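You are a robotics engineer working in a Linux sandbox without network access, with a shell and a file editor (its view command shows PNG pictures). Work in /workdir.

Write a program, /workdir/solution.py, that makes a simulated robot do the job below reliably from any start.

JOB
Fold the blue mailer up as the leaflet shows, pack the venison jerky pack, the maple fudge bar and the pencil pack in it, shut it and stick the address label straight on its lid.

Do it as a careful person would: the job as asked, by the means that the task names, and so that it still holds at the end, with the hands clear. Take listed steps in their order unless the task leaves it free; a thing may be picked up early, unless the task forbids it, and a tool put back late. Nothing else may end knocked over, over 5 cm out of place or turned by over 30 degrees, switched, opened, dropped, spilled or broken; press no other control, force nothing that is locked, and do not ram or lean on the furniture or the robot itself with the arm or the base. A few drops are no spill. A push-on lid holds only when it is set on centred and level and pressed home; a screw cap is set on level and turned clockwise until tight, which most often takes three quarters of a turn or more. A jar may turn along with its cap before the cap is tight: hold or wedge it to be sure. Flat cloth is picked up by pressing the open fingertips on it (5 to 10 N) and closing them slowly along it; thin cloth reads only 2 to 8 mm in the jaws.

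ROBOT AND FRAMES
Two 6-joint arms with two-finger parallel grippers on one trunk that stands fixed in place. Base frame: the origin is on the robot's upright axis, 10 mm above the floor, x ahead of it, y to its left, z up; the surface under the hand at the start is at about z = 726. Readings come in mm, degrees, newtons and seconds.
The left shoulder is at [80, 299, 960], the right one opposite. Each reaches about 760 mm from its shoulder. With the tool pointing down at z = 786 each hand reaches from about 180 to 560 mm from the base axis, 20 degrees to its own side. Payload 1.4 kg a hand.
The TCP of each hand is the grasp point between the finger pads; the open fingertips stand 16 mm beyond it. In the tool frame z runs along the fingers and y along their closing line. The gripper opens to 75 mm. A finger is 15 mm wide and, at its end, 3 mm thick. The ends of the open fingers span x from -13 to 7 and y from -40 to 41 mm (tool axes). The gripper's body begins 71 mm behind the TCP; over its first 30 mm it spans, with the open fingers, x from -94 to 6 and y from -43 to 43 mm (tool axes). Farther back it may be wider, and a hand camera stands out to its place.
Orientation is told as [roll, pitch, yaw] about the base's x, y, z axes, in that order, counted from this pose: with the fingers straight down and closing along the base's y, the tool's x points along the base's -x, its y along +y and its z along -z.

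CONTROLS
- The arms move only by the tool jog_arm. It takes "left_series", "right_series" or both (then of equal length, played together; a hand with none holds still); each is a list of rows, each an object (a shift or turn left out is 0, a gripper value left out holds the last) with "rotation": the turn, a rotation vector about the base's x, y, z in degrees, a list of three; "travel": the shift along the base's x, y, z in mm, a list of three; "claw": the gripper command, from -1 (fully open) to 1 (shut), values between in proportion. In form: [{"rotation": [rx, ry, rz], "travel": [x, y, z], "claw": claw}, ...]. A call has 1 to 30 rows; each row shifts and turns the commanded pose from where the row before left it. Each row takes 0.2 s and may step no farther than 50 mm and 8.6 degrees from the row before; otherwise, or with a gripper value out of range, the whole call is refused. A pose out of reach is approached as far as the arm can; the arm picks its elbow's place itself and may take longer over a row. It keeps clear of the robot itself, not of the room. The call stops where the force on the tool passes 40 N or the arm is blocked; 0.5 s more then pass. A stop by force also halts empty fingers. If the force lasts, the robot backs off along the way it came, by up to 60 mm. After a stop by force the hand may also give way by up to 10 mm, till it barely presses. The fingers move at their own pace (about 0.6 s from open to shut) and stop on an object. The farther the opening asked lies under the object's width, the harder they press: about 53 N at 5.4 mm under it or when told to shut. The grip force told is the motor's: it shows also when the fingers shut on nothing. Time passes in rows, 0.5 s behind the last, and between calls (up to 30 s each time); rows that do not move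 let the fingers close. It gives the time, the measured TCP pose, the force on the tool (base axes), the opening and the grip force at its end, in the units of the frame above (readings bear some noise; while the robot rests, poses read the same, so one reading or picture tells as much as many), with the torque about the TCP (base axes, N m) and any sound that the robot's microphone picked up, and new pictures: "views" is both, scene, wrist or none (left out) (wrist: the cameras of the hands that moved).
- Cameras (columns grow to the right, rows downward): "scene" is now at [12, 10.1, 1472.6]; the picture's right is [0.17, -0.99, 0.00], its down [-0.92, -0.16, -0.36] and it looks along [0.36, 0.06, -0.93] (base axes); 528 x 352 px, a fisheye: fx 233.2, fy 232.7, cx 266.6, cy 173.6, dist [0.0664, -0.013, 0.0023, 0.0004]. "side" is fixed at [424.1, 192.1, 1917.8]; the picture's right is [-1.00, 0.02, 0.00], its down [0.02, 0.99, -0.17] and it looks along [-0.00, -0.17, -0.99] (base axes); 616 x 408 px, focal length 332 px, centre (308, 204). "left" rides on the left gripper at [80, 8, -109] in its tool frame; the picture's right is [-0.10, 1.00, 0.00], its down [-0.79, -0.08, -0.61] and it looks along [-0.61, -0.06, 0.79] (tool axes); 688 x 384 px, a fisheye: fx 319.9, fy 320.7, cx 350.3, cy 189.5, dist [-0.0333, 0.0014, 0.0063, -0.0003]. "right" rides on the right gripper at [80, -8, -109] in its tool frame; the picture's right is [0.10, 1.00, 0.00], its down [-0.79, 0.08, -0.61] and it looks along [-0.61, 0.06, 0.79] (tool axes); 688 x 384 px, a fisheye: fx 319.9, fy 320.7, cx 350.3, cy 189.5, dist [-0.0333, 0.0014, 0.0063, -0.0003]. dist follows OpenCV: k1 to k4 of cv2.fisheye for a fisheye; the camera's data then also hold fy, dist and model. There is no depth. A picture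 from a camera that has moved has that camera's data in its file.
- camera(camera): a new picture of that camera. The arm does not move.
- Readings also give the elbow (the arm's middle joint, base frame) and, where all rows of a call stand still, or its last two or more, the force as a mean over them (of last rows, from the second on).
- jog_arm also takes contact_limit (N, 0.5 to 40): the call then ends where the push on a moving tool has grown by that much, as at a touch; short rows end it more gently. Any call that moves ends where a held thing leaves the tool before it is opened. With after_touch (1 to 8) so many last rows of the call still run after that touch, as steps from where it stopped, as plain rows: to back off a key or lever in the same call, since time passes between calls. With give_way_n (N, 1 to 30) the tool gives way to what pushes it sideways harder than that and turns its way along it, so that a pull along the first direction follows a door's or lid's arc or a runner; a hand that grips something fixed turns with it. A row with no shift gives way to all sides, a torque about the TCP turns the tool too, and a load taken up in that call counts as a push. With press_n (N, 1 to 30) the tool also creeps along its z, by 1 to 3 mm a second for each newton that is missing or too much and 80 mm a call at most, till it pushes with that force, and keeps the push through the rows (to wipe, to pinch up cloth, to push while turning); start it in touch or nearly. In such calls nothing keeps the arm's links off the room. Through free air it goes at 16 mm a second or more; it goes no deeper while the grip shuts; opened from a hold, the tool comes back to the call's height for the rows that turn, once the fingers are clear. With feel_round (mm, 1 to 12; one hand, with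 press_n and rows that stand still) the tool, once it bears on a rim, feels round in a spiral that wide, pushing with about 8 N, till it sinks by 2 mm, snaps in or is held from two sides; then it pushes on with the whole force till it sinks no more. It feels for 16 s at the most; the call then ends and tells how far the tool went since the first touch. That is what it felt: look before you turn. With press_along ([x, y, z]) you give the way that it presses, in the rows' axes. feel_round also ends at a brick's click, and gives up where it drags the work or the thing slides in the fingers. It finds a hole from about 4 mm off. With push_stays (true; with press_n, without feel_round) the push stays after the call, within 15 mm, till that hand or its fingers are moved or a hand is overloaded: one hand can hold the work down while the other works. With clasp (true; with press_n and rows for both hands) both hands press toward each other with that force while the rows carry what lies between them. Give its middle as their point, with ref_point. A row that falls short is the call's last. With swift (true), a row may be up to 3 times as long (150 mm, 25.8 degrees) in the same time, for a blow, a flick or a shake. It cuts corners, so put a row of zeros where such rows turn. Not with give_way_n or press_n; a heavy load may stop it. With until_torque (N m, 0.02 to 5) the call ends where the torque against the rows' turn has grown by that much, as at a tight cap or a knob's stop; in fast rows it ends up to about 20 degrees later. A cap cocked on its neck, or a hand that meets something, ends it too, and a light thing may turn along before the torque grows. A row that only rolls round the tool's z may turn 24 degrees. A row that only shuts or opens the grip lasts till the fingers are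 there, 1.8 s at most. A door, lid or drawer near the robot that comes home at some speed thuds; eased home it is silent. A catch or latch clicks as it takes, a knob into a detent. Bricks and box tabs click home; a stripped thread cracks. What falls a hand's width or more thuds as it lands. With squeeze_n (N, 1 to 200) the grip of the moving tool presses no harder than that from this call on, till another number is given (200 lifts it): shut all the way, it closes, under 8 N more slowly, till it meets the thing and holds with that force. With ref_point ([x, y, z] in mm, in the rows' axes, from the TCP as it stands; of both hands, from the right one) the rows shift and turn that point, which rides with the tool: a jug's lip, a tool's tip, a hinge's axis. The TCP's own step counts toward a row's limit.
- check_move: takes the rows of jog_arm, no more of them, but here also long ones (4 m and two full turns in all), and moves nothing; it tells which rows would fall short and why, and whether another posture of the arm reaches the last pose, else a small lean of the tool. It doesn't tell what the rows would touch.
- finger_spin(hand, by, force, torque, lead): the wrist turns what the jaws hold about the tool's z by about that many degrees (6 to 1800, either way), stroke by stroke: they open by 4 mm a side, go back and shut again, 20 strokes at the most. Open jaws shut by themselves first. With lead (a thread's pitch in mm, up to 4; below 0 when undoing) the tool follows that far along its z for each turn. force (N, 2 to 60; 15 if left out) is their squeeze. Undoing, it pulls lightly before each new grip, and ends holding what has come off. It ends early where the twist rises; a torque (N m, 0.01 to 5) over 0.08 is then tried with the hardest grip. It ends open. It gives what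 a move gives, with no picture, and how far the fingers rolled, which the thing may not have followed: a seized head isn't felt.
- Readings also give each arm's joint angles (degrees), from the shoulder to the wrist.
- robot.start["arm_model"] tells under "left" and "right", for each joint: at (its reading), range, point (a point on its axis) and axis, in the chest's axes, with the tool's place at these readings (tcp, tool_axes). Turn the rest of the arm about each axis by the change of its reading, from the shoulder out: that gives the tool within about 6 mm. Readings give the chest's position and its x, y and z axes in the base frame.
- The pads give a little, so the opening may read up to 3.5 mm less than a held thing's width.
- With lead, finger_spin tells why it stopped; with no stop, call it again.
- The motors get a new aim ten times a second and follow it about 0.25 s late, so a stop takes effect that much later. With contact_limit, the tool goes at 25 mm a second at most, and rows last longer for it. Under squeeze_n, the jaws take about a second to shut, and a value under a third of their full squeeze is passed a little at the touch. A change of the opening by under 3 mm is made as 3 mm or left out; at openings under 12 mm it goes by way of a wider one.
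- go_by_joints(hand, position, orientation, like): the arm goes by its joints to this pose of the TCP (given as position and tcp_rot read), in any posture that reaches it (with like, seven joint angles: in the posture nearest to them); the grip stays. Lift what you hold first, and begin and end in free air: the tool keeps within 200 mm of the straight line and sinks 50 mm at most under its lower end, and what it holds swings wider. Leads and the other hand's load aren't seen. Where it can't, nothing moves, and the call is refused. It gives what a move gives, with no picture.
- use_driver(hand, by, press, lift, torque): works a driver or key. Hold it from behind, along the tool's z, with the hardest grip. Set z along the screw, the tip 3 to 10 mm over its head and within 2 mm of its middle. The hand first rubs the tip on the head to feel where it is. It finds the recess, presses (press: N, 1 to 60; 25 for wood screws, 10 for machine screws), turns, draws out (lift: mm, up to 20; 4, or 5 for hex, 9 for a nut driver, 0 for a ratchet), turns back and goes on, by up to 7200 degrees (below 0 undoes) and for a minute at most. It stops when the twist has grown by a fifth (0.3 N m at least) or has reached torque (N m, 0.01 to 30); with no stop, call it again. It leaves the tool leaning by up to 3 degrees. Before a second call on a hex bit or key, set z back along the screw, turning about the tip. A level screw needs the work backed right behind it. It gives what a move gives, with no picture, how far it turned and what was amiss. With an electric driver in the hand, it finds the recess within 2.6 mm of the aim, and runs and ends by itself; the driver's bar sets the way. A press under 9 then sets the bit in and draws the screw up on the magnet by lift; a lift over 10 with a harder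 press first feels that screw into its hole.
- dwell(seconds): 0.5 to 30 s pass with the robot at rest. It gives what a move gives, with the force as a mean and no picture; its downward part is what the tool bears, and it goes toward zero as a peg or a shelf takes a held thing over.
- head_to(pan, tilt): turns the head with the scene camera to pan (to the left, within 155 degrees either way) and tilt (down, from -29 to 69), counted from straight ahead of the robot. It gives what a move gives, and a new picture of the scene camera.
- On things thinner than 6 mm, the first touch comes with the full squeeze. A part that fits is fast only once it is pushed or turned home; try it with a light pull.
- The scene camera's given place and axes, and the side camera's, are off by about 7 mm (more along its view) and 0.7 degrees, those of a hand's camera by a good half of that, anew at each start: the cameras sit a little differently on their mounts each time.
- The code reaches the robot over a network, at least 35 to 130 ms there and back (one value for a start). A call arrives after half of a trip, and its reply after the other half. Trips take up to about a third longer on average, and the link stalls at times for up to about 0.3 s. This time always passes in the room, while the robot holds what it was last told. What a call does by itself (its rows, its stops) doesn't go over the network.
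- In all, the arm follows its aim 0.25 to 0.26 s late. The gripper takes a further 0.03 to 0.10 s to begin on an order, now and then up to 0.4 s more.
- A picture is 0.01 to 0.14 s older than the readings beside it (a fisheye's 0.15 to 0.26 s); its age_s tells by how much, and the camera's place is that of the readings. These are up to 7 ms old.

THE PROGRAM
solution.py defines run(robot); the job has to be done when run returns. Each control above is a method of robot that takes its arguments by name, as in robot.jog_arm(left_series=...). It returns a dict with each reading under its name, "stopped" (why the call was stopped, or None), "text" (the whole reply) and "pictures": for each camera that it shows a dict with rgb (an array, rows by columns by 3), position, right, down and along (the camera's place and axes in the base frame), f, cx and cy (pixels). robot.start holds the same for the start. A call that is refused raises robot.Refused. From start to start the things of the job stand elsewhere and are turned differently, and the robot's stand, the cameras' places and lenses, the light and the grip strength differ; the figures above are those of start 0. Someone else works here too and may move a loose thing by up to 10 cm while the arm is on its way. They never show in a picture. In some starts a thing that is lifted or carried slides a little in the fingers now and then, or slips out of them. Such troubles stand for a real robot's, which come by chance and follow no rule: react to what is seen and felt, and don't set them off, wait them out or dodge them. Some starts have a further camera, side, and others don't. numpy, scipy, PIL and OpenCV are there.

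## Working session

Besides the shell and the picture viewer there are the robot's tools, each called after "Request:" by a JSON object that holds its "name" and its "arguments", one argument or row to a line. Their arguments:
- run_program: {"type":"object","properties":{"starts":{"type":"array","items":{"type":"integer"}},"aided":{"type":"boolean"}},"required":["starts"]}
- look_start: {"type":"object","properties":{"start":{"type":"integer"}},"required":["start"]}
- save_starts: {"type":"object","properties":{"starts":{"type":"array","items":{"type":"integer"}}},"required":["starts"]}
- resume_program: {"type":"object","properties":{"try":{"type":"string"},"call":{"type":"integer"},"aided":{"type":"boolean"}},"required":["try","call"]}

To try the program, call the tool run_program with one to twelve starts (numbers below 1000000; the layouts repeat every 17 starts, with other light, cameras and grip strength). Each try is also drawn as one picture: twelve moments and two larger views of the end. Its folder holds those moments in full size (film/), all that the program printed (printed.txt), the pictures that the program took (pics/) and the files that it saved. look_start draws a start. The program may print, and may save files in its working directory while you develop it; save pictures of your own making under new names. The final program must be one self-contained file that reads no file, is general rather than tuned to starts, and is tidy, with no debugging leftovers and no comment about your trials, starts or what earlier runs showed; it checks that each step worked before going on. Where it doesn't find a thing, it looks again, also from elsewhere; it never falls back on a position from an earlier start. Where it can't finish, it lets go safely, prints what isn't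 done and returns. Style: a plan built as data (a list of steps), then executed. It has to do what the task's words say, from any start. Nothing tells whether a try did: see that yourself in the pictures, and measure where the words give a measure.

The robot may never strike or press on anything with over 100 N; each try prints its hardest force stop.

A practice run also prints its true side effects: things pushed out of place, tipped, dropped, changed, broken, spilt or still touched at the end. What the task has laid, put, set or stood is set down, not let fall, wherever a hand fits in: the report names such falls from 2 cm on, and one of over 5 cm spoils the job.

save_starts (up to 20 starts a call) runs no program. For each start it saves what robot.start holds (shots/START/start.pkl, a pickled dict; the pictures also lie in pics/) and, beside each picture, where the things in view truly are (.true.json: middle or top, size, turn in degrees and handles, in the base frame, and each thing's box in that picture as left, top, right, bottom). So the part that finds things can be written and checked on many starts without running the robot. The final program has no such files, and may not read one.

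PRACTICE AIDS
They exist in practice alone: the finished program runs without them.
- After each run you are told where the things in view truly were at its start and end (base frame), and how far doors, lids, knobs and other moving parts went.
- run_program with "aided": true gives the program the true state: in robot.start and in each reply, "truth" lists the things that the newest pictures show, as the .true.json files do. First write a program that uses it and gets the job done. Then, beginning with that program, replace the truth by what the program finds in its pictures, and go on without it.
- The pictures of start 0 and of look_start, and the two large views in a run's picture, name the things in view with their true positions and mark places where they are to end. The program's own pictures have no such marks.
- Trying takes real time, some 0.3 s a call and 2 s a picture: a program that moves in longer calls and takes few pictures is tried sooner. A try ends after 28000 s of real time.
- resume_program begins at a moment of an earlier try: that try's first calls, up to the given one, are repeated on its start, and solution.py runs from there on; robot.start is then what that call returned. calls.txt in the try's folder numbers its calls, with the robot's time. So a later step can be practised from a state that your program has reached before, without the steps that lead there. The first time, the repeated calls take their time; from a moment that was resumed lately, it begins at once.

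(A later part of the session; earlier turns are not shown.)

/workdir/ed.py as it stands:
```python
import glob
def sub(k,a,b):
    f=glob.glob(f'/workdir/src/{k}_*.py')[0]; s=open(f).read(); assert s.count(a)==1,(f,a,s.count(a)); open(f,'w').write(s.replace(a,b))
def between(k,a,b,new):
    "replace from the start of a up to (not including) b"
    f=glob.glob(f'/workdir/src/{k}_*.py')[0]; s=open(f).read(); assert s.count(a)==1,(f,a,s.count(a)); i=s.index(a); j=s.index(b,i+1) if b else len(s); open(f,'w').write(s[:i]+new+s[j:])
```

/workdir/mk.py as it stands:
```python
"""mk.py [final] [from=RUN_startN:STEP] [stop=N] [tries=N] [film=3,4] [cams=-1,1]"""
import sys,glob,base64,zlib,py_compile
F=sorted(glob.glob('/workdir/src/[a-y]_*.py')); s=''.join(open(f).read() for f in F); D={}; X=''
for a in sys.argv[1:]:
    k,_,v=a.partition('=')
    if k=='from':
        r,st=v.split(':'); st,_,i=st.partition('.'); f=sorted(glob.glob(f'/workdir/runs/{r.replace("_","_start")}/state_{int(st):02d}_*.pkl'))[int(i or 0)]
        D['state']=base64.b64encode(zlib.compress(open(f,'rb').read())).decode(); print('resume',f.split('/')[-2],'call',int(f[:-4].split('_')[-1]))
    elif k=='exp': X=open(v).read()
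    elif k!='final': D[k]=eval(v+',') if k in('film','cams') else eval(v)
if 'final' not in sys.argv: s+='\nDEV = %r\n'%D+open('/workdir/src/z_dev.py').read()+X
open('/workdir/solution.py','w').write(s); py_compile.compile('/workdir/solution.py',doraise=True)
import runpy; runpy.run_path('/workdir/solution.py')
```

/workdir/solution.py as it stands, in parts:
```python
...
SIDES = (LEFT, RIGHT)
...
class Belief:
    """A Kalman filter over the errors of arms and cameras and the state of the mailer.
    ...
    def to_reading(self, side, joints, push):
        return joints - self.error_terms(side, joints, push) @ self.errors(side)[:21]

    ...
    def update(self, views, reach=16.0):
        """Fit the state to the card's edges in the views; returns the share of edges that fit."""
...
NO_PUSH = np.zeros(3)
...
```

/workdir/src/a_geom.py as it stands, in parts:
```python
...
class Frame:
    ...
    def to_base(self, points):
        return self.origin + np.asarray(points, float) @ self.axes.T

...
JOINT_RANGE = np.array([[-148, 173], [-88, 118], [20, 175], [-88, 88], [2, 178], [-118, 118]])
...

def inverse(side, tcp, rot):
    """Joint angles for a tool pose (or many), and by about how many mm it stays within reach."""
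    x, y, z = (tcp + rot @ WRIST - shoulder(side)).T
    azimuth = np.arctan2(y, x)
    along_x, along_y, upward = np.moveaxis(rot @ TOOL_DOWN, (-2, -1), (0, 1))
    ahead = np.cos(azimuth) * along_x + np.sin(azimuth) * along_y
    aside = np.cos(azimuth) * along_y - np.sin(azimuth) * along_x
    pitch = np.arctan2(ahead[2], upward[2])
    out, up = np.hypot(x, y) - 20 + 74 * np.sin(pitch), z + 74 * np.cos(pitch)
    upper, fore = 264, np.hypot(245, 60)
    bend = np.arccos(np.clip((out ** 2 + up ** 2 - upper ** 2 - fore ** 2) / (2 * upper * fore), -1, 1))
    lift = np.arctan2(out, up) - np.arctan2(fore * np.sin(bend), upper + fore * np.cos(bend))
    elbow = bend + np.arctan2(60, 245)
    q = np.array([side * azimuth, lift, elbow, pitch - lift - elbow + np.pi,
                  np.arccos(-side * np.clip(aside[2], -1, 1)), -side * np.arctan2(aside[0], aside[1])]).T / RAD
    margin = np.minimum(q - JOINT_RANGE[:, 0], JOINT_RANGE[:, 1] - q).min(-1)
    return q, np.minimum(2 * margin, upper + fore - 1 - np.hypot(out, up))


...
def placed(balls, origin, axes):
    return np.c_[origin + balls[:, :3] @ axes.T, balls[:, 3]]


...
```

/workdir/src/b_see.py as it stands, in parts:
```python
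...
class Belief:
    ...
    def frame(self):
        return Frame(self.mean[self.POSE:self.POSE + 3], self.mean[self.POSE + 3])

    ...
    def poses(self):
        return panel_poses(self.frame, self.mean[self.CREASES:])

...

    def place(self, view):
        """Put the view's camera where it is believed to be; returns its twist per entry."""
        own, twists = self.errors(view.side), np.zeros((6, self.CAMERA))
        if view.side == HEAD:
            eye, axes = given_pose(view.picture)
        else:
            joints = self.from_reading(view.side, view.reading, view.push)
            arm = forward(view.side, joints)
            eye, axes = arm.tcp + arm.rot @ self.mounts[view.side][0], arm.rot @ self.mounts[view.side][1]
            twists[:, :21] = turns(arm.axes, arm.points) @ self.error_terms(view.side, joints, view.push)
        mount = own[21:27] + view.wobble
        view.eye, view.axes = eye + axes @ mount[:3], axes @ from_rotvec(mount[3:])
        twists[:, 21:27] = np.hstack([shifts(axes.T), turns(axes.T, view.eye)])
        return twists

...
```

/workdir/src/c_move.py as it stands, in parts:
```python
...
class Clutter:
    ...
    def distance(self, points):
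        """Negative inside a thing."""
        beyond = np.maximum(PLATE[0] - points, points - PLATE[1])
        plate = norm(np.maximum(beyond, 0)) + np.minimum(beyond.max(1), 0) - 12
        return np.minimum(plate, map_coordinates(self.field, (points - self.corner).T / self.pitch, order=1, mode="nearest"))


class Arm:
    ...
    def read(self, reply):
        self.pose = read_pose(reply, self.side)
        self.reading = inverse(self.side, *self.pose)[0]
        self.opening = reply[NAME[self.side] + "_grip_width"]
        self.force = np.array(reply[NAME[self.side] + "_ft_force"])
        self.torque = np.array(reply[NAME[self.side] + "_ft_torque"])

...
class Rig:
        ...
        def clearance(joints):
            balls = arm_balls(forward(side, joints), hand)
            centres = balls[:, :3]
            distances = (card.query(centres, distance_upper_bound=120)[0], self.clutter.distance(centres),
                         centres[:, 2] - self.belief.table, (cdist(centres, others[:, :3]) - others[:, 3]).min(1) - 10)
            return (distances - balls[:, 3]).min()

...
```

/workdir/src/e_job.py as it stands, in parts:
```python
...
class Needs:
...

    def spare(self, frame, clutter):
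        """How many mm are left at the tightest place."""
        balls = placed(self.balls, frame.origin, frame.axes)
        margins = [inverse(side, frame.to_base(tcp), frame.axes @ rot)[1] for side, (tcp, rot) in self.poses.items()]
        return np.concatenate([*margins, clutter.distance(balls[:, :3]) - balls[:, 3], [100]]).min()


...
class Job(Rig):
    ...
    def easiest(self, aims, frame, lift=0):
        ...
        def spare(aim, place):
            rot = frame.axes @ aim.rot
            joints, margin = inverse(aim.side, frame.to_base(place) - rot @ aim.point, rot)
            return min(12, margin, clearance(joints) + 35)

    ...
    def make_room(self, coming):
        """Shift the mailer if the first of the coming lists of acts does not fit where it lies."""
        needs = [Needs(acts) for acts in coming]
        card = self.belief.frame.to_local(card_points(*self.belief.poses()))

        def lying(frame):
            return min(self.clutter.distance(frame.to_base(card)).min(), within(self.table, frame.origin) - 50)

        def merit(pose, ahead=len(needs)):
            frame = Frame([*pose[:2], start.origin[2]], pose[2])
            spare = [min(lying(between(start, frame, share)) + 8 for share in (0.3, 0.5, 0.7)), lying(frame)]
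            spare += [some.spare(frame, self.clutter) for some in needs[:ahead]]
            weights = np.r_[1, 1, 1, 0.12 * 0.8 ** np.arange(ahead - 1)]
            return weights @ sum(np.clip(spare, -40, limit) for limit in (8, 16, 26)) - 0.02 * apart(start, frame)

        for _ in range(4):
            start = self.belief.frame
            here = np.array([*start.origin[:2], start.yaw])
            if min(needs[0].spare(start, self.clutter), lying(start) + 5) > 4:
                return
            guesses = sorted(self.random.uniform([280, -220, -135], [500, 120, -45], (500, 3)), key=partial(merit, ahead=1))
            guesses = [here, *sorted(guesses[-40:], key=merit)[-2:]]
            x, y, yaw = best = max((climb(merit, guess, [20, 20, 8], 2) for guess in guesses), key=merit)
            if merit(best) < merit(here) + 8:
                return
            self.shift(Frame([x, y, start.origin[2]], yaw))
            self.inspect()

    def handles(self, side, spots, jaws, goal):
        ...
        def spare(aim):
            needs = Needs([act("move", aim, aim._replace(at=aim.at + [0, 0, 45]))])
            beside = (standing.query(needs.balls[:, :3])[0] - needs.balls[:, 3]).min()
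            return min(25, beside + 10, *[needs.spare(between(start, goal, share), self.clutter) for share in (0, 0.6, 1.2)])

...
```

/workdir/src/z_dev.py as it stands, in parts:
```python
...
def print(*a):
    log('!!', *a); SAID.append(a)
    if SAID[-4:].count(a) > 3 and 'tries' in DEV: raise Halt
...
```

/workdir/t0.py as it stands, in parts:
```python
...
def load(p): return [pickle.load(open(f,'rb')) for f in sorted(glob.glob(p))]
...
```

```bash
cd /workdir && cat src/z_dev.py && cat sm.py lg.sh all.sh && cat fake.py
```

```text
# ================================================================ development wrapper
import pickle, base64, zlib, time, traceback
np.set_printoptions(precision=1, suppress=True, linewidth=220)
TN = {'front': 'front wall', 'back': 'back wall', 'lid': 'lid', 'tuck': 'tuck flap', 'front ear': 'front ear', 'back ear': 'back ear', 'wing': 'lid wing', 'outer': 'outer wall', 'ridge': 'wall top', 'inner': 'inner wall'}
def tname(p): return 'blue mailer ' + (TN[p] if isinstance(p, str) else NAME[p[1]] + ' ' + TN[p[0]])
def short(n): return ''.join(w[0] for w in n.split()[2:])
def log(*a):
    with open('log.txt', 'a') as f: _print(*a, file=f)
_print = print
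def print(*a):
    log('!!', *a); SAID.append(a)
    if SAID[-4:].count(a) > 3 and 'tries' in DEV: raise Halt
SAID = []
class Halt(BaseException): pass
_Job = Job
class Job(_Job):
    n = 0; t = 0; T = {}; cur = None
    def call(self, control, **k):
        r = super().call(control, **k); self.n += 1; self.t = r.get('t', self.t); out = []
        for t in r.get('truth') or []:
            old = self.T.get(t['name'], {})
            if 'now' in t:
                if abs(t['now'] - old.get('now', 0)) > 1.5: out.append('%s=%.0f' % (short(t['name']), t['now']))
            elif 'tilt' in t and old and any(t[k] != old[k] for k in ('centre', 'yaw', 'tilt')): out.insert(0, '%s%s y%.0f t%s' % (t['name'][:4], [int(x) for x in t['centre']], t['yaw'], t['tilt']))
            self.T[t['name']] = t
        if r.get('stopped') or 'out of reach' in r['text']: out.append(str([l[:160] for l in r['text'].split('\n') if 'stopped' in l or 'reach' in l][:2])); open('text%03d.txt' % self.n, 'w').write(r['text'] + repr(k))
        if r.get('heard'): out.append('heard ' + str(r['heard']))
        if out: log('     ', self.n, ' '.join(out))
        return r
    def move(self, *steps, frame=None, **k):
        F = frame or self.belief.frame
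        try: return super().move(*steps, frame=frame, **k)
        finally:
            for s in sorted({a.side for st in steps for a in ([st] if isinstance(st, Aim) else st)}):
                a = self.arms[s]; w = forward(s, self.belief.from_reading(s, a.wanted.reading, a.wanted.push)); p = self.place_of(s, F)
                log('  ', self.n, 't%.0f' % self.t, NAME[s][0], p, 'err', p - F.to_local(w.tcp + w.rot @ a.wanted.point), 'F', a.force @ F.axes, 'g', a.opening)
            if self.cur in DEV.get('film', ()):
                for s in DEV.get('cams', SIDES): self.picture(s)
    def play(self, rows, **k):
        rows = list(rows); cur = {s: a.wanted for s, a in self.arms.items()}; m = 99
        for row in rows:
            cur.update(row); A, B = [arm_balls(forward(s, cur[s].reading), hand_balls(round(cur[s].jaws))) for s in SIDES]
            m = min(m, (cdist(A[:, :3], B[:, :3]) - B[:, 3] - A[:, 3:]).min())
        if m < 18: log('   arms %.0f' % m)
        return super().play(rows, **k)
    def picture(self, side):
        v = super().picture(side)
        if 'fake' not in self.robot.start:
            pickle.dump(dict(side=side, picture=v.picture, reading=v.reading, push=v.push, cast=self.casts[side], balls=np.vstack([self.balls(LEFT), self.balls(RIGHT)]), mean=self.belief.mean.copy(), mounts=self.belief.mounts, T=dict(self.T), step=self.cur), open('p%03d_%s.pkl' % (self.n, NAME[side][0]), 'wb'))
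        return v
    def report(self, tag):
        B = self.belief; t = self.T.get('blue mailer'); f = np.r_[B.frame.origin, B.frame.yaw]
        log('  ', self.n, tag, f, 'err', f - [*t['centre'], t['yaw']] + [0, 0, 1, 0] if t else '', ' '.join('%s %.0f/%.0f' % (short(tname(p)), B.angle(p), self.T.get(tname(p), {}).get('now', np.nan)) for p in PARTS[1:] if abs(B.angle(p) - self.T.get(tname(p), {}).get('now', 0)) > 3), 'fit %.2f' % FIT[0])
    def peek(self, *a):
        try: super().peek(*a)
        finally: self.report('peek')
    def inspect(self, *a):
        try: super().inspect(*a)
        finally: self.report('inspect %.2f' % self.belief.agreement(self.views or []))
    def spot(self, thing, view):
        f = super().spot(thing, view); t = self.T.get(thing.name)
        log('  ', self.n, 'spot', thing.name[:5], NAME[view.side][0], f and (np.r_[f.origin[:2] - t['centre'][:2], wrap(f.yaw - t['yaw'], 180)] if t else np.r_[f.origin, f.yaw])); return f
    def settle(self, side):
        if 'travel' in [f.name for f in traceback.extract_stack()]: log('!! settle', NAME[side], self.n, self.arms[side].lag)
        super().settle(side)
    def shift(self, goal):
        log('   drag to', goal.origin, round(goal.yaw)); super().shift(goal)
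    def make_room(self, coming):
        super().make_room(coming); log('   spare %.0f' % Needs(coming[0]).spare(self.belief.frame, self.clutter), 'lying %.0f' % self.clutter.distance(card_points(*self.belief.poses())).min())
    def perform(self, plan):
        left = super().perform(plan); T = self.T
        if T:
            F = Frame(T['blue mailer']['centre'], T['blue mailer']['yaw'])
            log('!! END t%.0f clicks %d' % (self.t, self.clicks), *['%s%s y%.0f t%s' % (n.name[:3], np.int32(F.to_local(np.array(T[n.name]['centre']))).tolist(), wrap(T[n.name]['yaw'] - F.yaw, 180), T[n.name]['tilt']) for n in [*PACKS, LABEL]], *['%s=%.0f' % (short(n), t['now']) for n, t in T.items() if 'now' in t and abs(t['now'] - 90) > 4])
        return left
    def attempt(self, step, later):
        self.cur = PLAN.index(step)
        S = {k: v for k, v in vars(self).items() if k not in ('robot', 'views', 'arms', 'belief', 'places', 'facts', 'taken')}; S['facts'] = [getattr(f, 'name', f) for f in self.facts]
        S['clutter'] = np.int16(self.clutter.heights); S['T'] = dict(self.T)
        pickle.dump((S, vars(self.belief), {s: {**vars(a), 'wanted': tuple(a.wanted)} for s, a in self.arms.items()}, {k.name: (f.origin, f.yaw) for k, f in self.places.items()}), open('state_%02d_%03d.pkl' % (self.cur, self.n), 'wb'))
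        log('== %d %s  call %d t%.0f' % (self.cur, step.name, self.n, self.t))
        if self.cur >= DEV.get('stop', 99): raise Halt
        TRIES[self.cur] = TRIES.get(self.cur, 0) + 1
        if TRIES[self.cur] > DEV.get('tries', 19) + 2 * ('pack' in step.name): raise Halt
        super().attempt(step, later)
FIT = [0]; TRIES = {}
_update = Belief.update
def _upd(self, *a):
    FIT[0] = _update(self, *a); return FIT[0]
Belief.update = _upd
def restore(job, state):
    S, B, A, P = state; vars(job).update(S); vars(job.belief).update(B); job.clutter = Clutter(job.clutter, job.belief.table)
    for s in SIDES: vars(job.arms[s]).update(A[s]); job.arms[s].wanted = Row(*A[s]['wanted'])
    N = {t.name: t for t in [*PACKS, LABEL]}; job.places = {N[k]: Frame(*f) for k, f in P.items()}; job.facts = {N.get(f, f) for f in job.facts}; job.taken = None; job.clicks = DEV.get('clicks', job.clicks)
_run = run
def run(robot):
    try:
        if 'state' not in DEV: return _run(robot)
        job = Job.__new__(Job); job.robot = robot; job.belief = Belief(None); job.arms = {s: Arm.__new__(Arm) for s in SIDES}; job.views = type('V', (list,), {'__bool__': lambda s: True})(); job.earlier = None
        restore(job, pickle.loads(zlib.decompress(base64.b64decode(DEV['state']))))
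        job.earlier = job.belief.mean.copy()
        if 'experiment' in globals(): return experiment(job)
        for step in job.perform(PLAN[DEV.get('at', job.cur):]): print('Not done:', step.name)
    except Halt: log('!! halt')
    except Exception: log(traceback.format_exc()); _print("CRASHED, see log.txt")
"""sm.py RUN : one-paragraph summary per start"""
import sys,glob,re
for d in sorted(glob.glob('/workdir/runs/%s_start*'%sys.argv[1])):
    out=[]
    for l in open(d+'/log.txt'):
        w=l.split()
        if not w: continue
        if w[0]=='==': out.append(w[1])
        elif w[0]=='drag': out.append('d')
        elif w[0]=='!!':
            if 'Not done' not in l: out.append('<'+l.split(': ',1)[-1].replace('!! ','').strip()[:150 if 'END' in l else 75]+'>')
        elif w[0]=='spare' and float(w[1])<4: out.append('(sp%s)'%w[1])
        elif w[0]=='arms' and float(w[1])<0: out.append('(arms%s)'%w[1])
        elif 'heard' in l: out.append('['+l.split('heard ')[1].strip().replace('click','c')+']')
        elif len(w)>2 and w[1]=='inspect' and float(w[2])<0.88: out.append('(i%s)'%w[2][1:])
        elif 'out of reach' in l: out.append('(reach)')
        elif 'Error' in l: out.append(l.strip())
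    print(d.split('_start')[1]+':',' '.join(out))
#!/bin/bash
# lg.sh RUN_N first_step last_step [brief]
f=runs/${1/_/_start}/log.txt
awk -v a=$2 -v b=$3 '/^==/{on=($2>=a && $2<=b)} on' $f | sed -E 's/ +/ /g; s/\[ /[/g; s/\. /.0 /g; s/ \]/]/g; s/approached as far as the arm can: //' | { if [ -n "$4" ]; then grep -v ' err \[.*F \['; else cat; fi; } | grep -v -E '\[-?2[67][0-9]\.[0-9] -[23][0-9.]* 1[89]' | cut -c1-160
export OMP_NUM_THREADS=1 OPENBLAS_NUM_THREADS=1
python3 mk.py && (python3 fake.py 0 1 2 3 4 5 6 7 8 > /tmp/a.txt & python3 fake.py 9 10 11 12 13 14 15 16 > /tmp/b.txt; wait; cat /tmp/a.txt /tmp/b.txt | cut -c1-330)
"""kinematic dry run of the dev build: fake.py starts..."""
import pickle,numpy as np,os,sys,time,glob,cv2
from scipy.spatial.transform import Rotation as Rot
from lay import LAY
EDGE={2:290,8:280,9:265,4:265,10:265,15:265,13:250,7:230}; LEAF={12:620,5:680,6:670,16:680,0:720,1:710}
class Fake:
    class Refused(Exception): pass
    def __init__(s,st):
        s.start=pickle.load(open(f'/workdir/shots/{st}/start.pkl','rb')); s.start['fake']=1; s.r=dict(s.start,text='',stopped=None,truth=list(LAY[st].values())); s.n=0; s.pics=0
    def jog_arm(s,**k):
        for h in ('left','right'):
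            p=np.array(s.r[h+'_position']); R=Rot.from_euler('xyz',s.r[h+'_tcp_rot'],degrees=True)
            for row in k.get(h+'_series',[]):
                assert np.linalg.norm(row['travel'])<=50 and np.linalg.norm(row['rotation'])<=8.6
                p=p+row['travel']; R=Rot.from_rotvec(row['rotation'],degrees=True)*R
                if 'claw' in row: s.r[h+'_grip_width']=round(37.5*(1-row['claw']),1)
            s.r[h+'_position']=p; s.r[h+'_tcp_rot']=R.as_euler('xyz',degrees=True)
        s.r['t']+=.6+.2*max(len(k.get(h+'_series',[])) for h in ('left','right')); s.n+=1
        return dict(s.r)
    def camera(s,**k): s.pics+=1; return dict(s.r)
    head_to=dwell=go_by_joints=camera
def patch(G,st):
    L=LAY[st]; J,B,Frame,lat=G['Job'],G['Belief'],G['Frame'],G['lattice']; z=L['blue mailer']['centre'][2]-1
    fr=lambda n,h=0:Frame([*L[n]['centre'][:2],z+h],L[n]['yaw'])
    def cal(s):
        s.overview(); s.belief.mean[84:88]=[*fr('blue mailer').origin,L['blue mailer']['yaw']]; s.facts.add('calibrated'); s.earlier=s.belief.mean.copy(); e=EDGE.get(st,212); x=LEAF.get(st,780)
        s.table=np.float32([[e,-700],[900,-700],[900,700],[e,700]])
        M=G['MAP']; H=np.zeros(M.shape[:2])
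        def box(F,lo,hi,h): p=F.to_local(M)[...,:2]; H[((p>lo)&(p<hi)).all(-1)]=h
        box(fr('maple fudge bar'),[-88,-138],[88,138],20); box(fr('address label'),[-58,-18],[90,125],82); box(fr('address label'),[-58,-48],[75,110],82); box(Frame([x,20 if st==12 else 200,0],13 if st==12 else 0),[0,-320 if st==12 else -430],[300,0],260)
        s.clutter=G['Clutter'](H,z)
        s.places={t:s.spot(t,V(0)) for t in G['PACKS']+[G['LABEL']]}; s.clicks=2
        G['table_layout']=lambda *a:(s.table,s.clutter)
    J.calibrate=cal; B.update=lambda *a:1; B.agreement=lambda *a:1; J.holds=lambda *a:None
    class V:
        def __init__(s,side,*a): s.side=side
        def mask_robot(s,*a): pass
    G['View']=V; B.place=lambda *a:None
    W={t.name:fr(t.name,74 if 'label' in t.name else 4) for t in G['PACKS']+[G['LABEL']]}
    J.spot=lambda s,t,v:Frame(W[t.name].origin,W[t.name].yaw)
    def look(s,t):
        s.overview(); f=W[t.name]; a=np.sign(f.axes[0,1]); W[t.name]=Frame(f.to_base([0,-a*72,0]),f.yaw); s.places[t]=s.spot(t,0); G['log']('   drag to 0 0 0 PULL')
    J.look_for=look; rel=J.release
    def release(s,a): s.facts.add(s.taken[0]); rel(s,a)
    J.release=release; P=G['PLAN']
    for i,p in enumerate(P):
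        for t in G['PACKS']+[G['LABEL']]:
            if t.name in p.name: P[i]=p._replace(test=lambda j,t=t:t in j.facts)
        if 'right wall\'s two' in p.name: P[i]=p._replace(test=lambda j,i=i:j.cur==i)
    if os.path.exists('/workdir/fake2.py'): exec(open('/workdir/fake2.py').read(),dict(locals(),np=np))
if __name__=='__main__':
    for st in sys.argv[1:]:
        os.system(f'rm -rf /tmp/dry/{st}'); os.makedirs(f'/tmp/dry/{st}'); os.chdir(f'/tmp/dry/{st}'); G={}; exec(compile(open('/workdir/solution.py').read(),'/workdir/solution.py','exec'),G); patch(G,int(st))
        t=time.time(); f=Fake(int(st)); G['run'](f); o=''
        for l in open('log.txt'):
            if l[:2]=='==': k=l.split()[1]
            if 'drag to' in l: w=l.replace('[',' ').replace(']',' ').split(); o+=' %s:(%.0f,%.0f,%s)'%(k,float(w[2]),float(w[3]),w[5])
            if 'arms' in l[:9]: o+=' <%s %s>'%(k,l.split()[1])
            if 'spare' in l and min(float(l.split()[1]),float(l.split()[3])+5)<4: o+=' [%s! %s %s]'%(k,l.split()[1],l.split()[3])
        print(st,'calls',f.n,'pics',f.pics,'sim %.0f cpu %.0f'%(f.r['t'],time.time()-t),o)
```

```bash
cd /workdir && ls runs/074_start3/text* && cut -c1-900 runs/074_start3/text*.txt | head -30; python3 - <<'E'
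import pickle,numpy as np
s=pickle.load(open('shots/3/start.pkl','rb'))
m=s['arm_model']['right']
print(m.keys() if isinstance(m,dict) else type(m))
for k,v in m.items(): print(k,str(v)[:900])
E
```

```text
runs/074_start3/text340.txt
runs/074_start3/text341.txt
runs/074_start3/text342.txt
runs/074_start3/text343.txt
runs/074_start3/text352.txt
t: 667.6
left_position: [535.1, 130.4, 950.1]
left_tcp_rot: [6.5, -29.4, -95.3]
left_ft_force: [-6.0, 1.2, -2.6]
left_ft_torque: [0.06, -0.01, -0.02]
left_grip_width: 34.0
left_finger_force: 0.1
left_joint angles: [15.2, 46.9, 0.0, 46.0, 74.3, 62.6, -75.2]
left_elbow: [265.0, 244.0, 1140.0]
right_position: [514.8, -215.2, 945.8]
right_tcp_rot: [2.3, -29.1, 90.6]
right_ft_force: [-6.0, 0.1, -1.4]
right_ft_torque: [0.01, 0.03, -0.02]
right_grip_width: 34.0
right_finger_force: 0.1
right_joint angles: [5.2, 48.2, 0.0, 44.0, 87.8, 60.8, -86.0]
right_elbow: [276.0, -279.9, 1136.0]
right hand out of reach, approached as far as the arm can: row 6 (row 6: joint 4 at its end (1 is at the shoulder); short by 12.0 mm and 1.0 degrees)
right joints allow a turn about the tool's z of: [0.0, -30.0]
chest position: [0.1, -0.1, 960.1]
chest axes: [[1.0, 0.0, 0.0], [0.0, 1.0, 0.0], [0.0, 0.0, 1.0]]
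head pan, tilt: [0.0, 65.9]{'right_series': [{'travel': [25.403604484059713, 14.540938311629873, 4.418776401628861], 'rotation': [1.5141634481571387, -0.9789087622818557, 2.3658070690366064], 'claw': 0.09333333333333338}, {'travel': [23.47082582090735, 15.035431359863765, 2.8185332341673757], 'rotation': [1.5109207981121604, -0.9481092185645499, 2.2190494174436335]}, {'travel': [21.313175401090916, 16.420436485365144, 1.2631521538199877], 'rotation': [1.5327395036712632, -0.9170704111601147, 2.230238090711536]}, {'travel': [18.907095281794795, 17.628162819493696, -0.24923651090955445], 'rotation': [1.55389982977521, -0.8801129474006295, 2.240911795749681]}, {'travel': [16.2540780870292, 18.63286697136354, -1.7191597290136542], 'rotation': [1.5740561538143825, -0.8388482153634695, 2.250956489243762]}, {'travel': [13.323893267731023, 19.404349896771862, -3.1648594422787255], 'rotation': [1
t: 668.4
left_position: [535.1, 130.4, 950.1]
left_tcp_rot: [6.5, -29.4, -95.3]
left_ft_force: [-6.3, 1.9, -2.0]
left_ft_torque: [0.03, 0.0, 0.0]
left_grip_width: 34.0
left_finger_force: 0.0
left_joint angles: [15.2, 46.9, 0.0, 46.0, 74.3, 62.6, -75.2]
dict_keys(['at', 'range', 'point', 'axis', 'slides', 'tcp', 'tool_axes'])
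at [49.97, 29.08, 0.0, 68.93, 81.79, 89.71, 49.73]
range [[-148.0, 173.0], [-88.0, 118.0], [0.0, 0.0], [2.0, 175.0], [-88.0, 88.0], [2.0, 178.0], [-118.0, 118.0]]
point [[60.0, -300.0, -40.9], [72.8, -284.7, 0.0], [72.8, -284.7, 0.0], [155.4, -186.4, 230.7], [316.8, 5.7, 256.0], [342.4, 36.2, 182.2], [316.9, 6.1, 146.7]]
axis [[0.0, 0.0, 1.0], [-0.7657, 0.6432, 0.0], [0.0, 0.0, 0.0], [-0.7657, 0.6432, 0.0], [-0.7657, 0.6432, 0.0], [-0.6432, -0.7657, -0.0036], [-0.0016, 0.006, -1.0]]
slides [False, False, False, False, False, False, False]
tcp [272.7, 6.8, 15.8]
tool_axes [[-1.0, -0.0042, 0.0016], [-0.0042, 1.0, 0.006], [-0.0016, 0.006, -1.0]]
```

```bash
cd /workdir && python3 mk.py && cat > tq.py <<'E'
import runpy,glob,pickle,numpy as np
G=runpy.run_path('solution.py'); globals().update(G)
np.set_printoptions(precision=1,suppress=True,linewidth=200)
for f in sorted(glob.glob('runs/07[12]_start*/state_01_*.pkl')):
    S,B,A,P=pickle.load(open(f,'rb')); b=Belief(None); vars(b).update(B)
    for s in SIDES:
        o=[q-b.to_reading(s,q,NO_PUSH) for q in np.array([[0,48,44,86,60,-86],[0,20,80,86,90,0],[20,-10,100,86,90,50],[0,55,30,80,90,0],[0,20,120,40,90,0.]])]
        print(f[5:15],s,'j4',np.array(o)[:,3],'j3',np.array(o)[:,2],'j6',np.array(o)[:,5])
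E
python3 tq.py
```

```text
(no output)
```

```bash
cd /workdir && ls runs | tail -12; ls runs/072_start0 | grep state | head -5; sed -i 's/state_01_/state_03_/' tq.py; python3 tq.py
```

```text
069_start4
070_start4
071_start0
071_start1
071_start3
071_start5
072_start0
072_start1
072_start3
072_start7
073_start3
074_start3
state_00_000.pkl
state_01_064.pkl
state_02_091.pkl
state_03_139.pkl
state_04_158.pkl
```

```bash
cd /workdir && cat tq.py | head -3; ls runs/07[12]_start*/state_03_*; python3 - <<'E'
import runpy,glob,pickle,numpy as np
G=runpy.run_path('solution.py')
np.set_printoptions(precision=1,suppress=True,linewidth=200)
for f in sorted(glob.glob('runs/07[12]_start*/state_01_*.pkl')):
    S,B,A,P=pickle.load(open(f,'rb')); b=G['Belief'](None); vars(b).update(B)
    for s in G['SIDES']:
        o=[q-b.to_reading(s,q,G['NO_PUSH']) for q in np.array([[0,48,44,86,60,-86],[0,20,80,86,90,0],[20,-10,100,86,90,50],[0,55,30,80,90,0],[0,20,120,40,90,0.]])]
        print(f[5:15],s,'j4',np.array(o)[:,3],'j3',np.array(o)[:,2],'j6',np.array(o)[:,5])
E
rm -f log.txt
```

```text
import runpy,glob,pickle,numpy as np
G=runpy.run_path('solution.py'); globals().update(G)
np.set_printoptions(precision=1,suppress=True,linewidth=200)
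runs/071_start0/state_03_139.pkl
runs/071_start5/state_03_139.pkl
runs/072_start0/state_03_139.pkl
runs/072_start1/state_03_138.pkl
runs/072_start3/state_03_108.pkl
runs/072_start7/state_03_108.pkl
071_start0 -1 j4 [-4.2 -2.3 -1.1 -5.2 -2.1] j3 [6.6 3.  1.7 8.9 2.4] j6 [-0.3 -0.2  0.6 -0.3 -0.2]
071_start0 1 j4 [-7.3 -4.8 -2.7 -7.5 -4.7] j3 [8.8 4.9 2.4 8.8 4.1] j6 [0.4 0.3 1.6 0.4 0.3]
071_start1 -1 j4 [6.1 3.2 2.  6.7 3.2] j3 [-7.6 -2.7 -0.9 -7.8 -2.3] j6 [-0.1 -0.1 -1.  -0.2 -0.1]
071_start1 1 j4 [3.4 1.3 0.7 5.3 1.4] j3 [-3.6 -0.6  0.8 -7.3 -0.7] j6 [2.4 2.3 1.4 2.5 2.3]
071_start3 -1 j4 [9.2 6.2 3.5 9.7 6.2] j3 [-8.2 -5.6 -1.5 -8.1 -5.3] j6 [ 0.7  0.7 -1.5  0.8  0.6]
071_start3 1 j4 [-5.9 -3.3 -1.8 -6.1 -3.2] j3 [8.7 4.  2.2 8.8 3.1] j6 [2.8 2.8 3.8 2.8 2.8]
071_start5 -1 j4 [ 0.6 -0.3 -0.3  1.4 -0.2] j3 [-1.2 -0.1  0.3 -2.7  0.1] j6 [-1.8 -1.8 -2.1 -1.8 -1.9]
071_start5 1 j4 [6.9 4.  2.1 8.2 4.1] j3 [-8.3 -3.5 -0.9 -8.3 -3.7] j6 [-3.5 -3.2 -4.1 -4.  -3.1]
072_start0 -1 j4 [-4.2 -2.3 -1.1 -5.3 -2.1] j3 [6.5 3.  1.8 9.  2.4] j6 [-0.2 -0.1  0.6 -0.3 -0.1]
072_start0 1 j4 [-7.2 -4.9 -2.8 -7.5 -4.7] j3 [8.7 4.9 2.5 8.8 4. ] j6 [0.4 0.3 1.6 0.4 0.3]
072_start1 -1 j4 [6.1 3.1 1.9 6.7 3.2] j3 [-7.5 -2.6 -0.7 -7.7 -2.2] j6 [-0.1 -0.1 -1.1 -0.2 -0.1]
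072_start1 1 j4 [3.4 1.3 0.7 5.1 1.4] j3 [-3.5 -0.6  0.8 -7.  -0.7] j6 [2.4 2.3 1.4 2.5 2.2]
072_start3 -1 j4 [9.2 6.1 3.5 9.8 6.2] j3 [-8.1 -5.4 -1.4 -8.1 -5.2] j6 [ 0.7  0.6 -1.5  0.8  0.6]
072_start3 1 j4 [-5.9 -3.4 -1.7 -6.1 -3.2] j3 [8.8 4.  2.2 8.8 3.1] j6 [2.8 2.8 3.8 2.8 2.8]
072_start7 -1 j4 [3.5 1.3 0.8 4.8 1.4] j3 [-4.1 -1.3  0.2 -7.1 -1.4] j6 [1.8 1.7 0.7 1.9 1.5]
072_start7 1 j4 [-5.4 -3.  -1.8 -6.  -2.9] j3 [7.4 3.3 1.7 9.1 2.7] j6 [ 0.   0.1  1.2 -0.2  0.2]
```

```bash
cd /workdir && cat > /tmp/e.py <<'E'
from ed import *
sub('a','''    margin = np.minimum(q - JOINT_RANGE[:, 0], JOINT_RANGE[:, 1] - q).min(-1)
    return q, np.minimum(2 * margin, upper + fore - 1 - np.hypot(out, up))
''','''    return q, np.minimum(joint_margin(q), upper + fore - 1 - np.hypot(out, up))
''')
sub('a','''def inverse(side, tcp, rot):''','''def joint_margin(q):
    """By about how many mm of the hand's way the joints stay off their ends."""
    return 2 * np.minimum(q - JOINT_RANGE[:, 0], JOINT_RANGE[:, 1] - q).min(-1)


def inverse(side, tcp, rot):''')
sub('b','''    def place(self, view):''','''    def reach(self, side, tcps, rots):
        """The least margin of these tool poses.  The wrist's reading may come to its end before the wrist does."""
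        joints, margins = inverse(side, tcps, rots)
        return min(margins.min(), joint_margin(self.to_reading(side, joints[joints[:, 3].argmax()], NO_PUSH)))

    def place(self, view):''')
sub('e','''    def spare(self, frame, clutter):
        """How many mm are left at the tightest place."""
        balls = placed(self.balls, frame.origin, frame.axes)
        margins = [inverse(side, frame.to_base(tcp), frame.axes @ rot)[1] for side, (tcp, rot) in self.poses.items()]
        return np.concatenate([*margins, clutter.distance(balls[:, :3]) - balls[:, 3], [100]]).min()
''','''    def spare(self, frame, rig):
        """How many mm are left at the tightest place."""
        balls = placed(self.balls, frame.origin, frame.axes)
        margins = [rig.belief.reach(side, frame.to_base(tcp), frame.axes @ rot) for side, (tcp, rot) in self.poses.items()]
        return np.r_[margins, rig.clutter.distance(balls[:, :3]) - balls[:, 3], 100].min()
''')
s=open('src/e_job.py').read()
s=s.replace('spare(frame, self.clutter)','spare(frame, self)').replace('spare(start, self.clutter)','spare(start, self)').replace('share), self.clutter)','share), self)')
open('src/e_job.py','w').write(s)
sub('z','spare(self.belief.frame, self.clutter)','spare(self.belief.frame, self)')
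sub('e','''            return min(12, margin, clearance(joints) + 35)''','''            return min(12, margin, joint_margin(self.belief.to_reading(aim.side, joints, NO_PUSH)), clearance(joints) + 35)''')
E
PYTHONPATH=. python3 /tmp/e.py && grep -n "self.clutter)" src/*.py; time (bash all.sh | grep -v "Not done" | uniq)
```

```text
0 calls 313 pics 115 sim 847 cpu 10  1:(380,-13,-90) 16:(472,-15,-90)
1 calls 355 pics 147 sim 973 cpu 20  1:(377,-112,-112) 2:(379,-112,-89) 4:(366,-106,-103) 7:(320,-96,-116) 9:(352,-98,-90) 11:(430,-30,-78) 16:(468,-18,-90)
2 calls 378 pics 162 sim 1013 cpu 33  1:(400,-124,-96) 7:(362,-91,-132) 8:(392,-150,-55) <8 -8> <8 -9> <8 -17> <8 -8> <8 -10> 9:(404,-122,-75) [9! -14 16] [9! -14 16] [9! -14 16] [9! -14 16] [9! -14 16] 9:(350,-114,-89) [9! -1 10] 11:(428,-42,-78) 16:(469,-13,-90)
3 calls 313 pics 115 sim 845 cpu 11  3:(394,14,-88) 16:(464,-28,-90)
4 calls 328 pics 123 sim 895 cpu 12  1:(369,10,-90) 11:(415,79,-90) 13:(0,0,PULL) 16:(458,-18,-90)
5 calls 312 pics 115 sim 848 cpu 10  1:(359,-6,-90) <11 15> <11 17> 16:(459,-26,-91)
6 calls 363 pics 156 sim 985 cpu 21  1:(356,-120,-56) <1 -9> <1 -9> <1 -18> <1 -18> <1 -10> 2:(342,-103,-63) 3:(334,-98,-87) 4:(333,-128,-102) 7:(302,-108,-120) 9:(348,-111,-90) [9! 1 17] 10:(459,-68,-90) 20:(455,-64,-68)
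7 calls 337 pics 133 sim 909 cpu 15  2:(396,-64,-101) 7:(354,-68,-90) 9:(414,-65,-77) 11:(429,6,-80) 16:(472,-14,-90)
8 calls 328 pics 129 sim 888 cpu 13  3:(400,-101,-104) 7:(347,-80,-90) 9:(354,-91,-90) 16:(458,-20,-90)
9 calls 321 pics 119 sim 882 cpu 11  1:(381,-32,-93) 15:(0,0,PULL) 16:(455,-13,-90)
10 calls 323 pics 122 sim 886 cpu 12  1:(385,-35,-93) 9:(387,-55,-84) 16:(471,-16,-90)
11 calls 314 pics 115 sim 856 cpu 10  2:(399,20,-88) 16:(472,-14,-90)
12 calls 179 pics 109 sim 477 cpu 33  1:(390,-137,-140) 2:(327,-173,-69) 2:(307,-149,-61) 2:(316,-141,-61) [2! 2 14] 3:(317,-152,-85) 4:(316,-127,-99) [4! -1 16] 7:(292,-115,-122) 9:(380,-139,-141) [9! -152 26] [9! -152 26] [9! -152 26] [9! -152 26] [9! -152 26] [9! -152 26]
13 calls 331 pics 129 sim 901 cpu 16  2:(393,-117,-99) 7:(318,-96,-114) 9:(353,-105,-89) [9! 2 16] 16:(465,-21,-90)
14 calls 324 pics 122 sim 889 cpu 12  3:(360,-69,-95) 9:(378,-66,-86) 16:(466,-20,-90)
15 calls 319 pics 119 sim 875 cpu 10  1:(382,-29,-92) 15:(0,0,PULL) 16:(458,-22,-90)
16 calls 331 pics 129 sim 911 cpu 14  1:(355,-65,-55) 3:(343,-27,-90) 9:(359,-26,-90) <11 15> <11 17> 16:(463,-25,-90)
real	2m26.585s
user	4m22.523s
sys	0m0.975s
```

```bash
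cd /workdir && python3 mk.py tries=4
```

```text
(no output)
```

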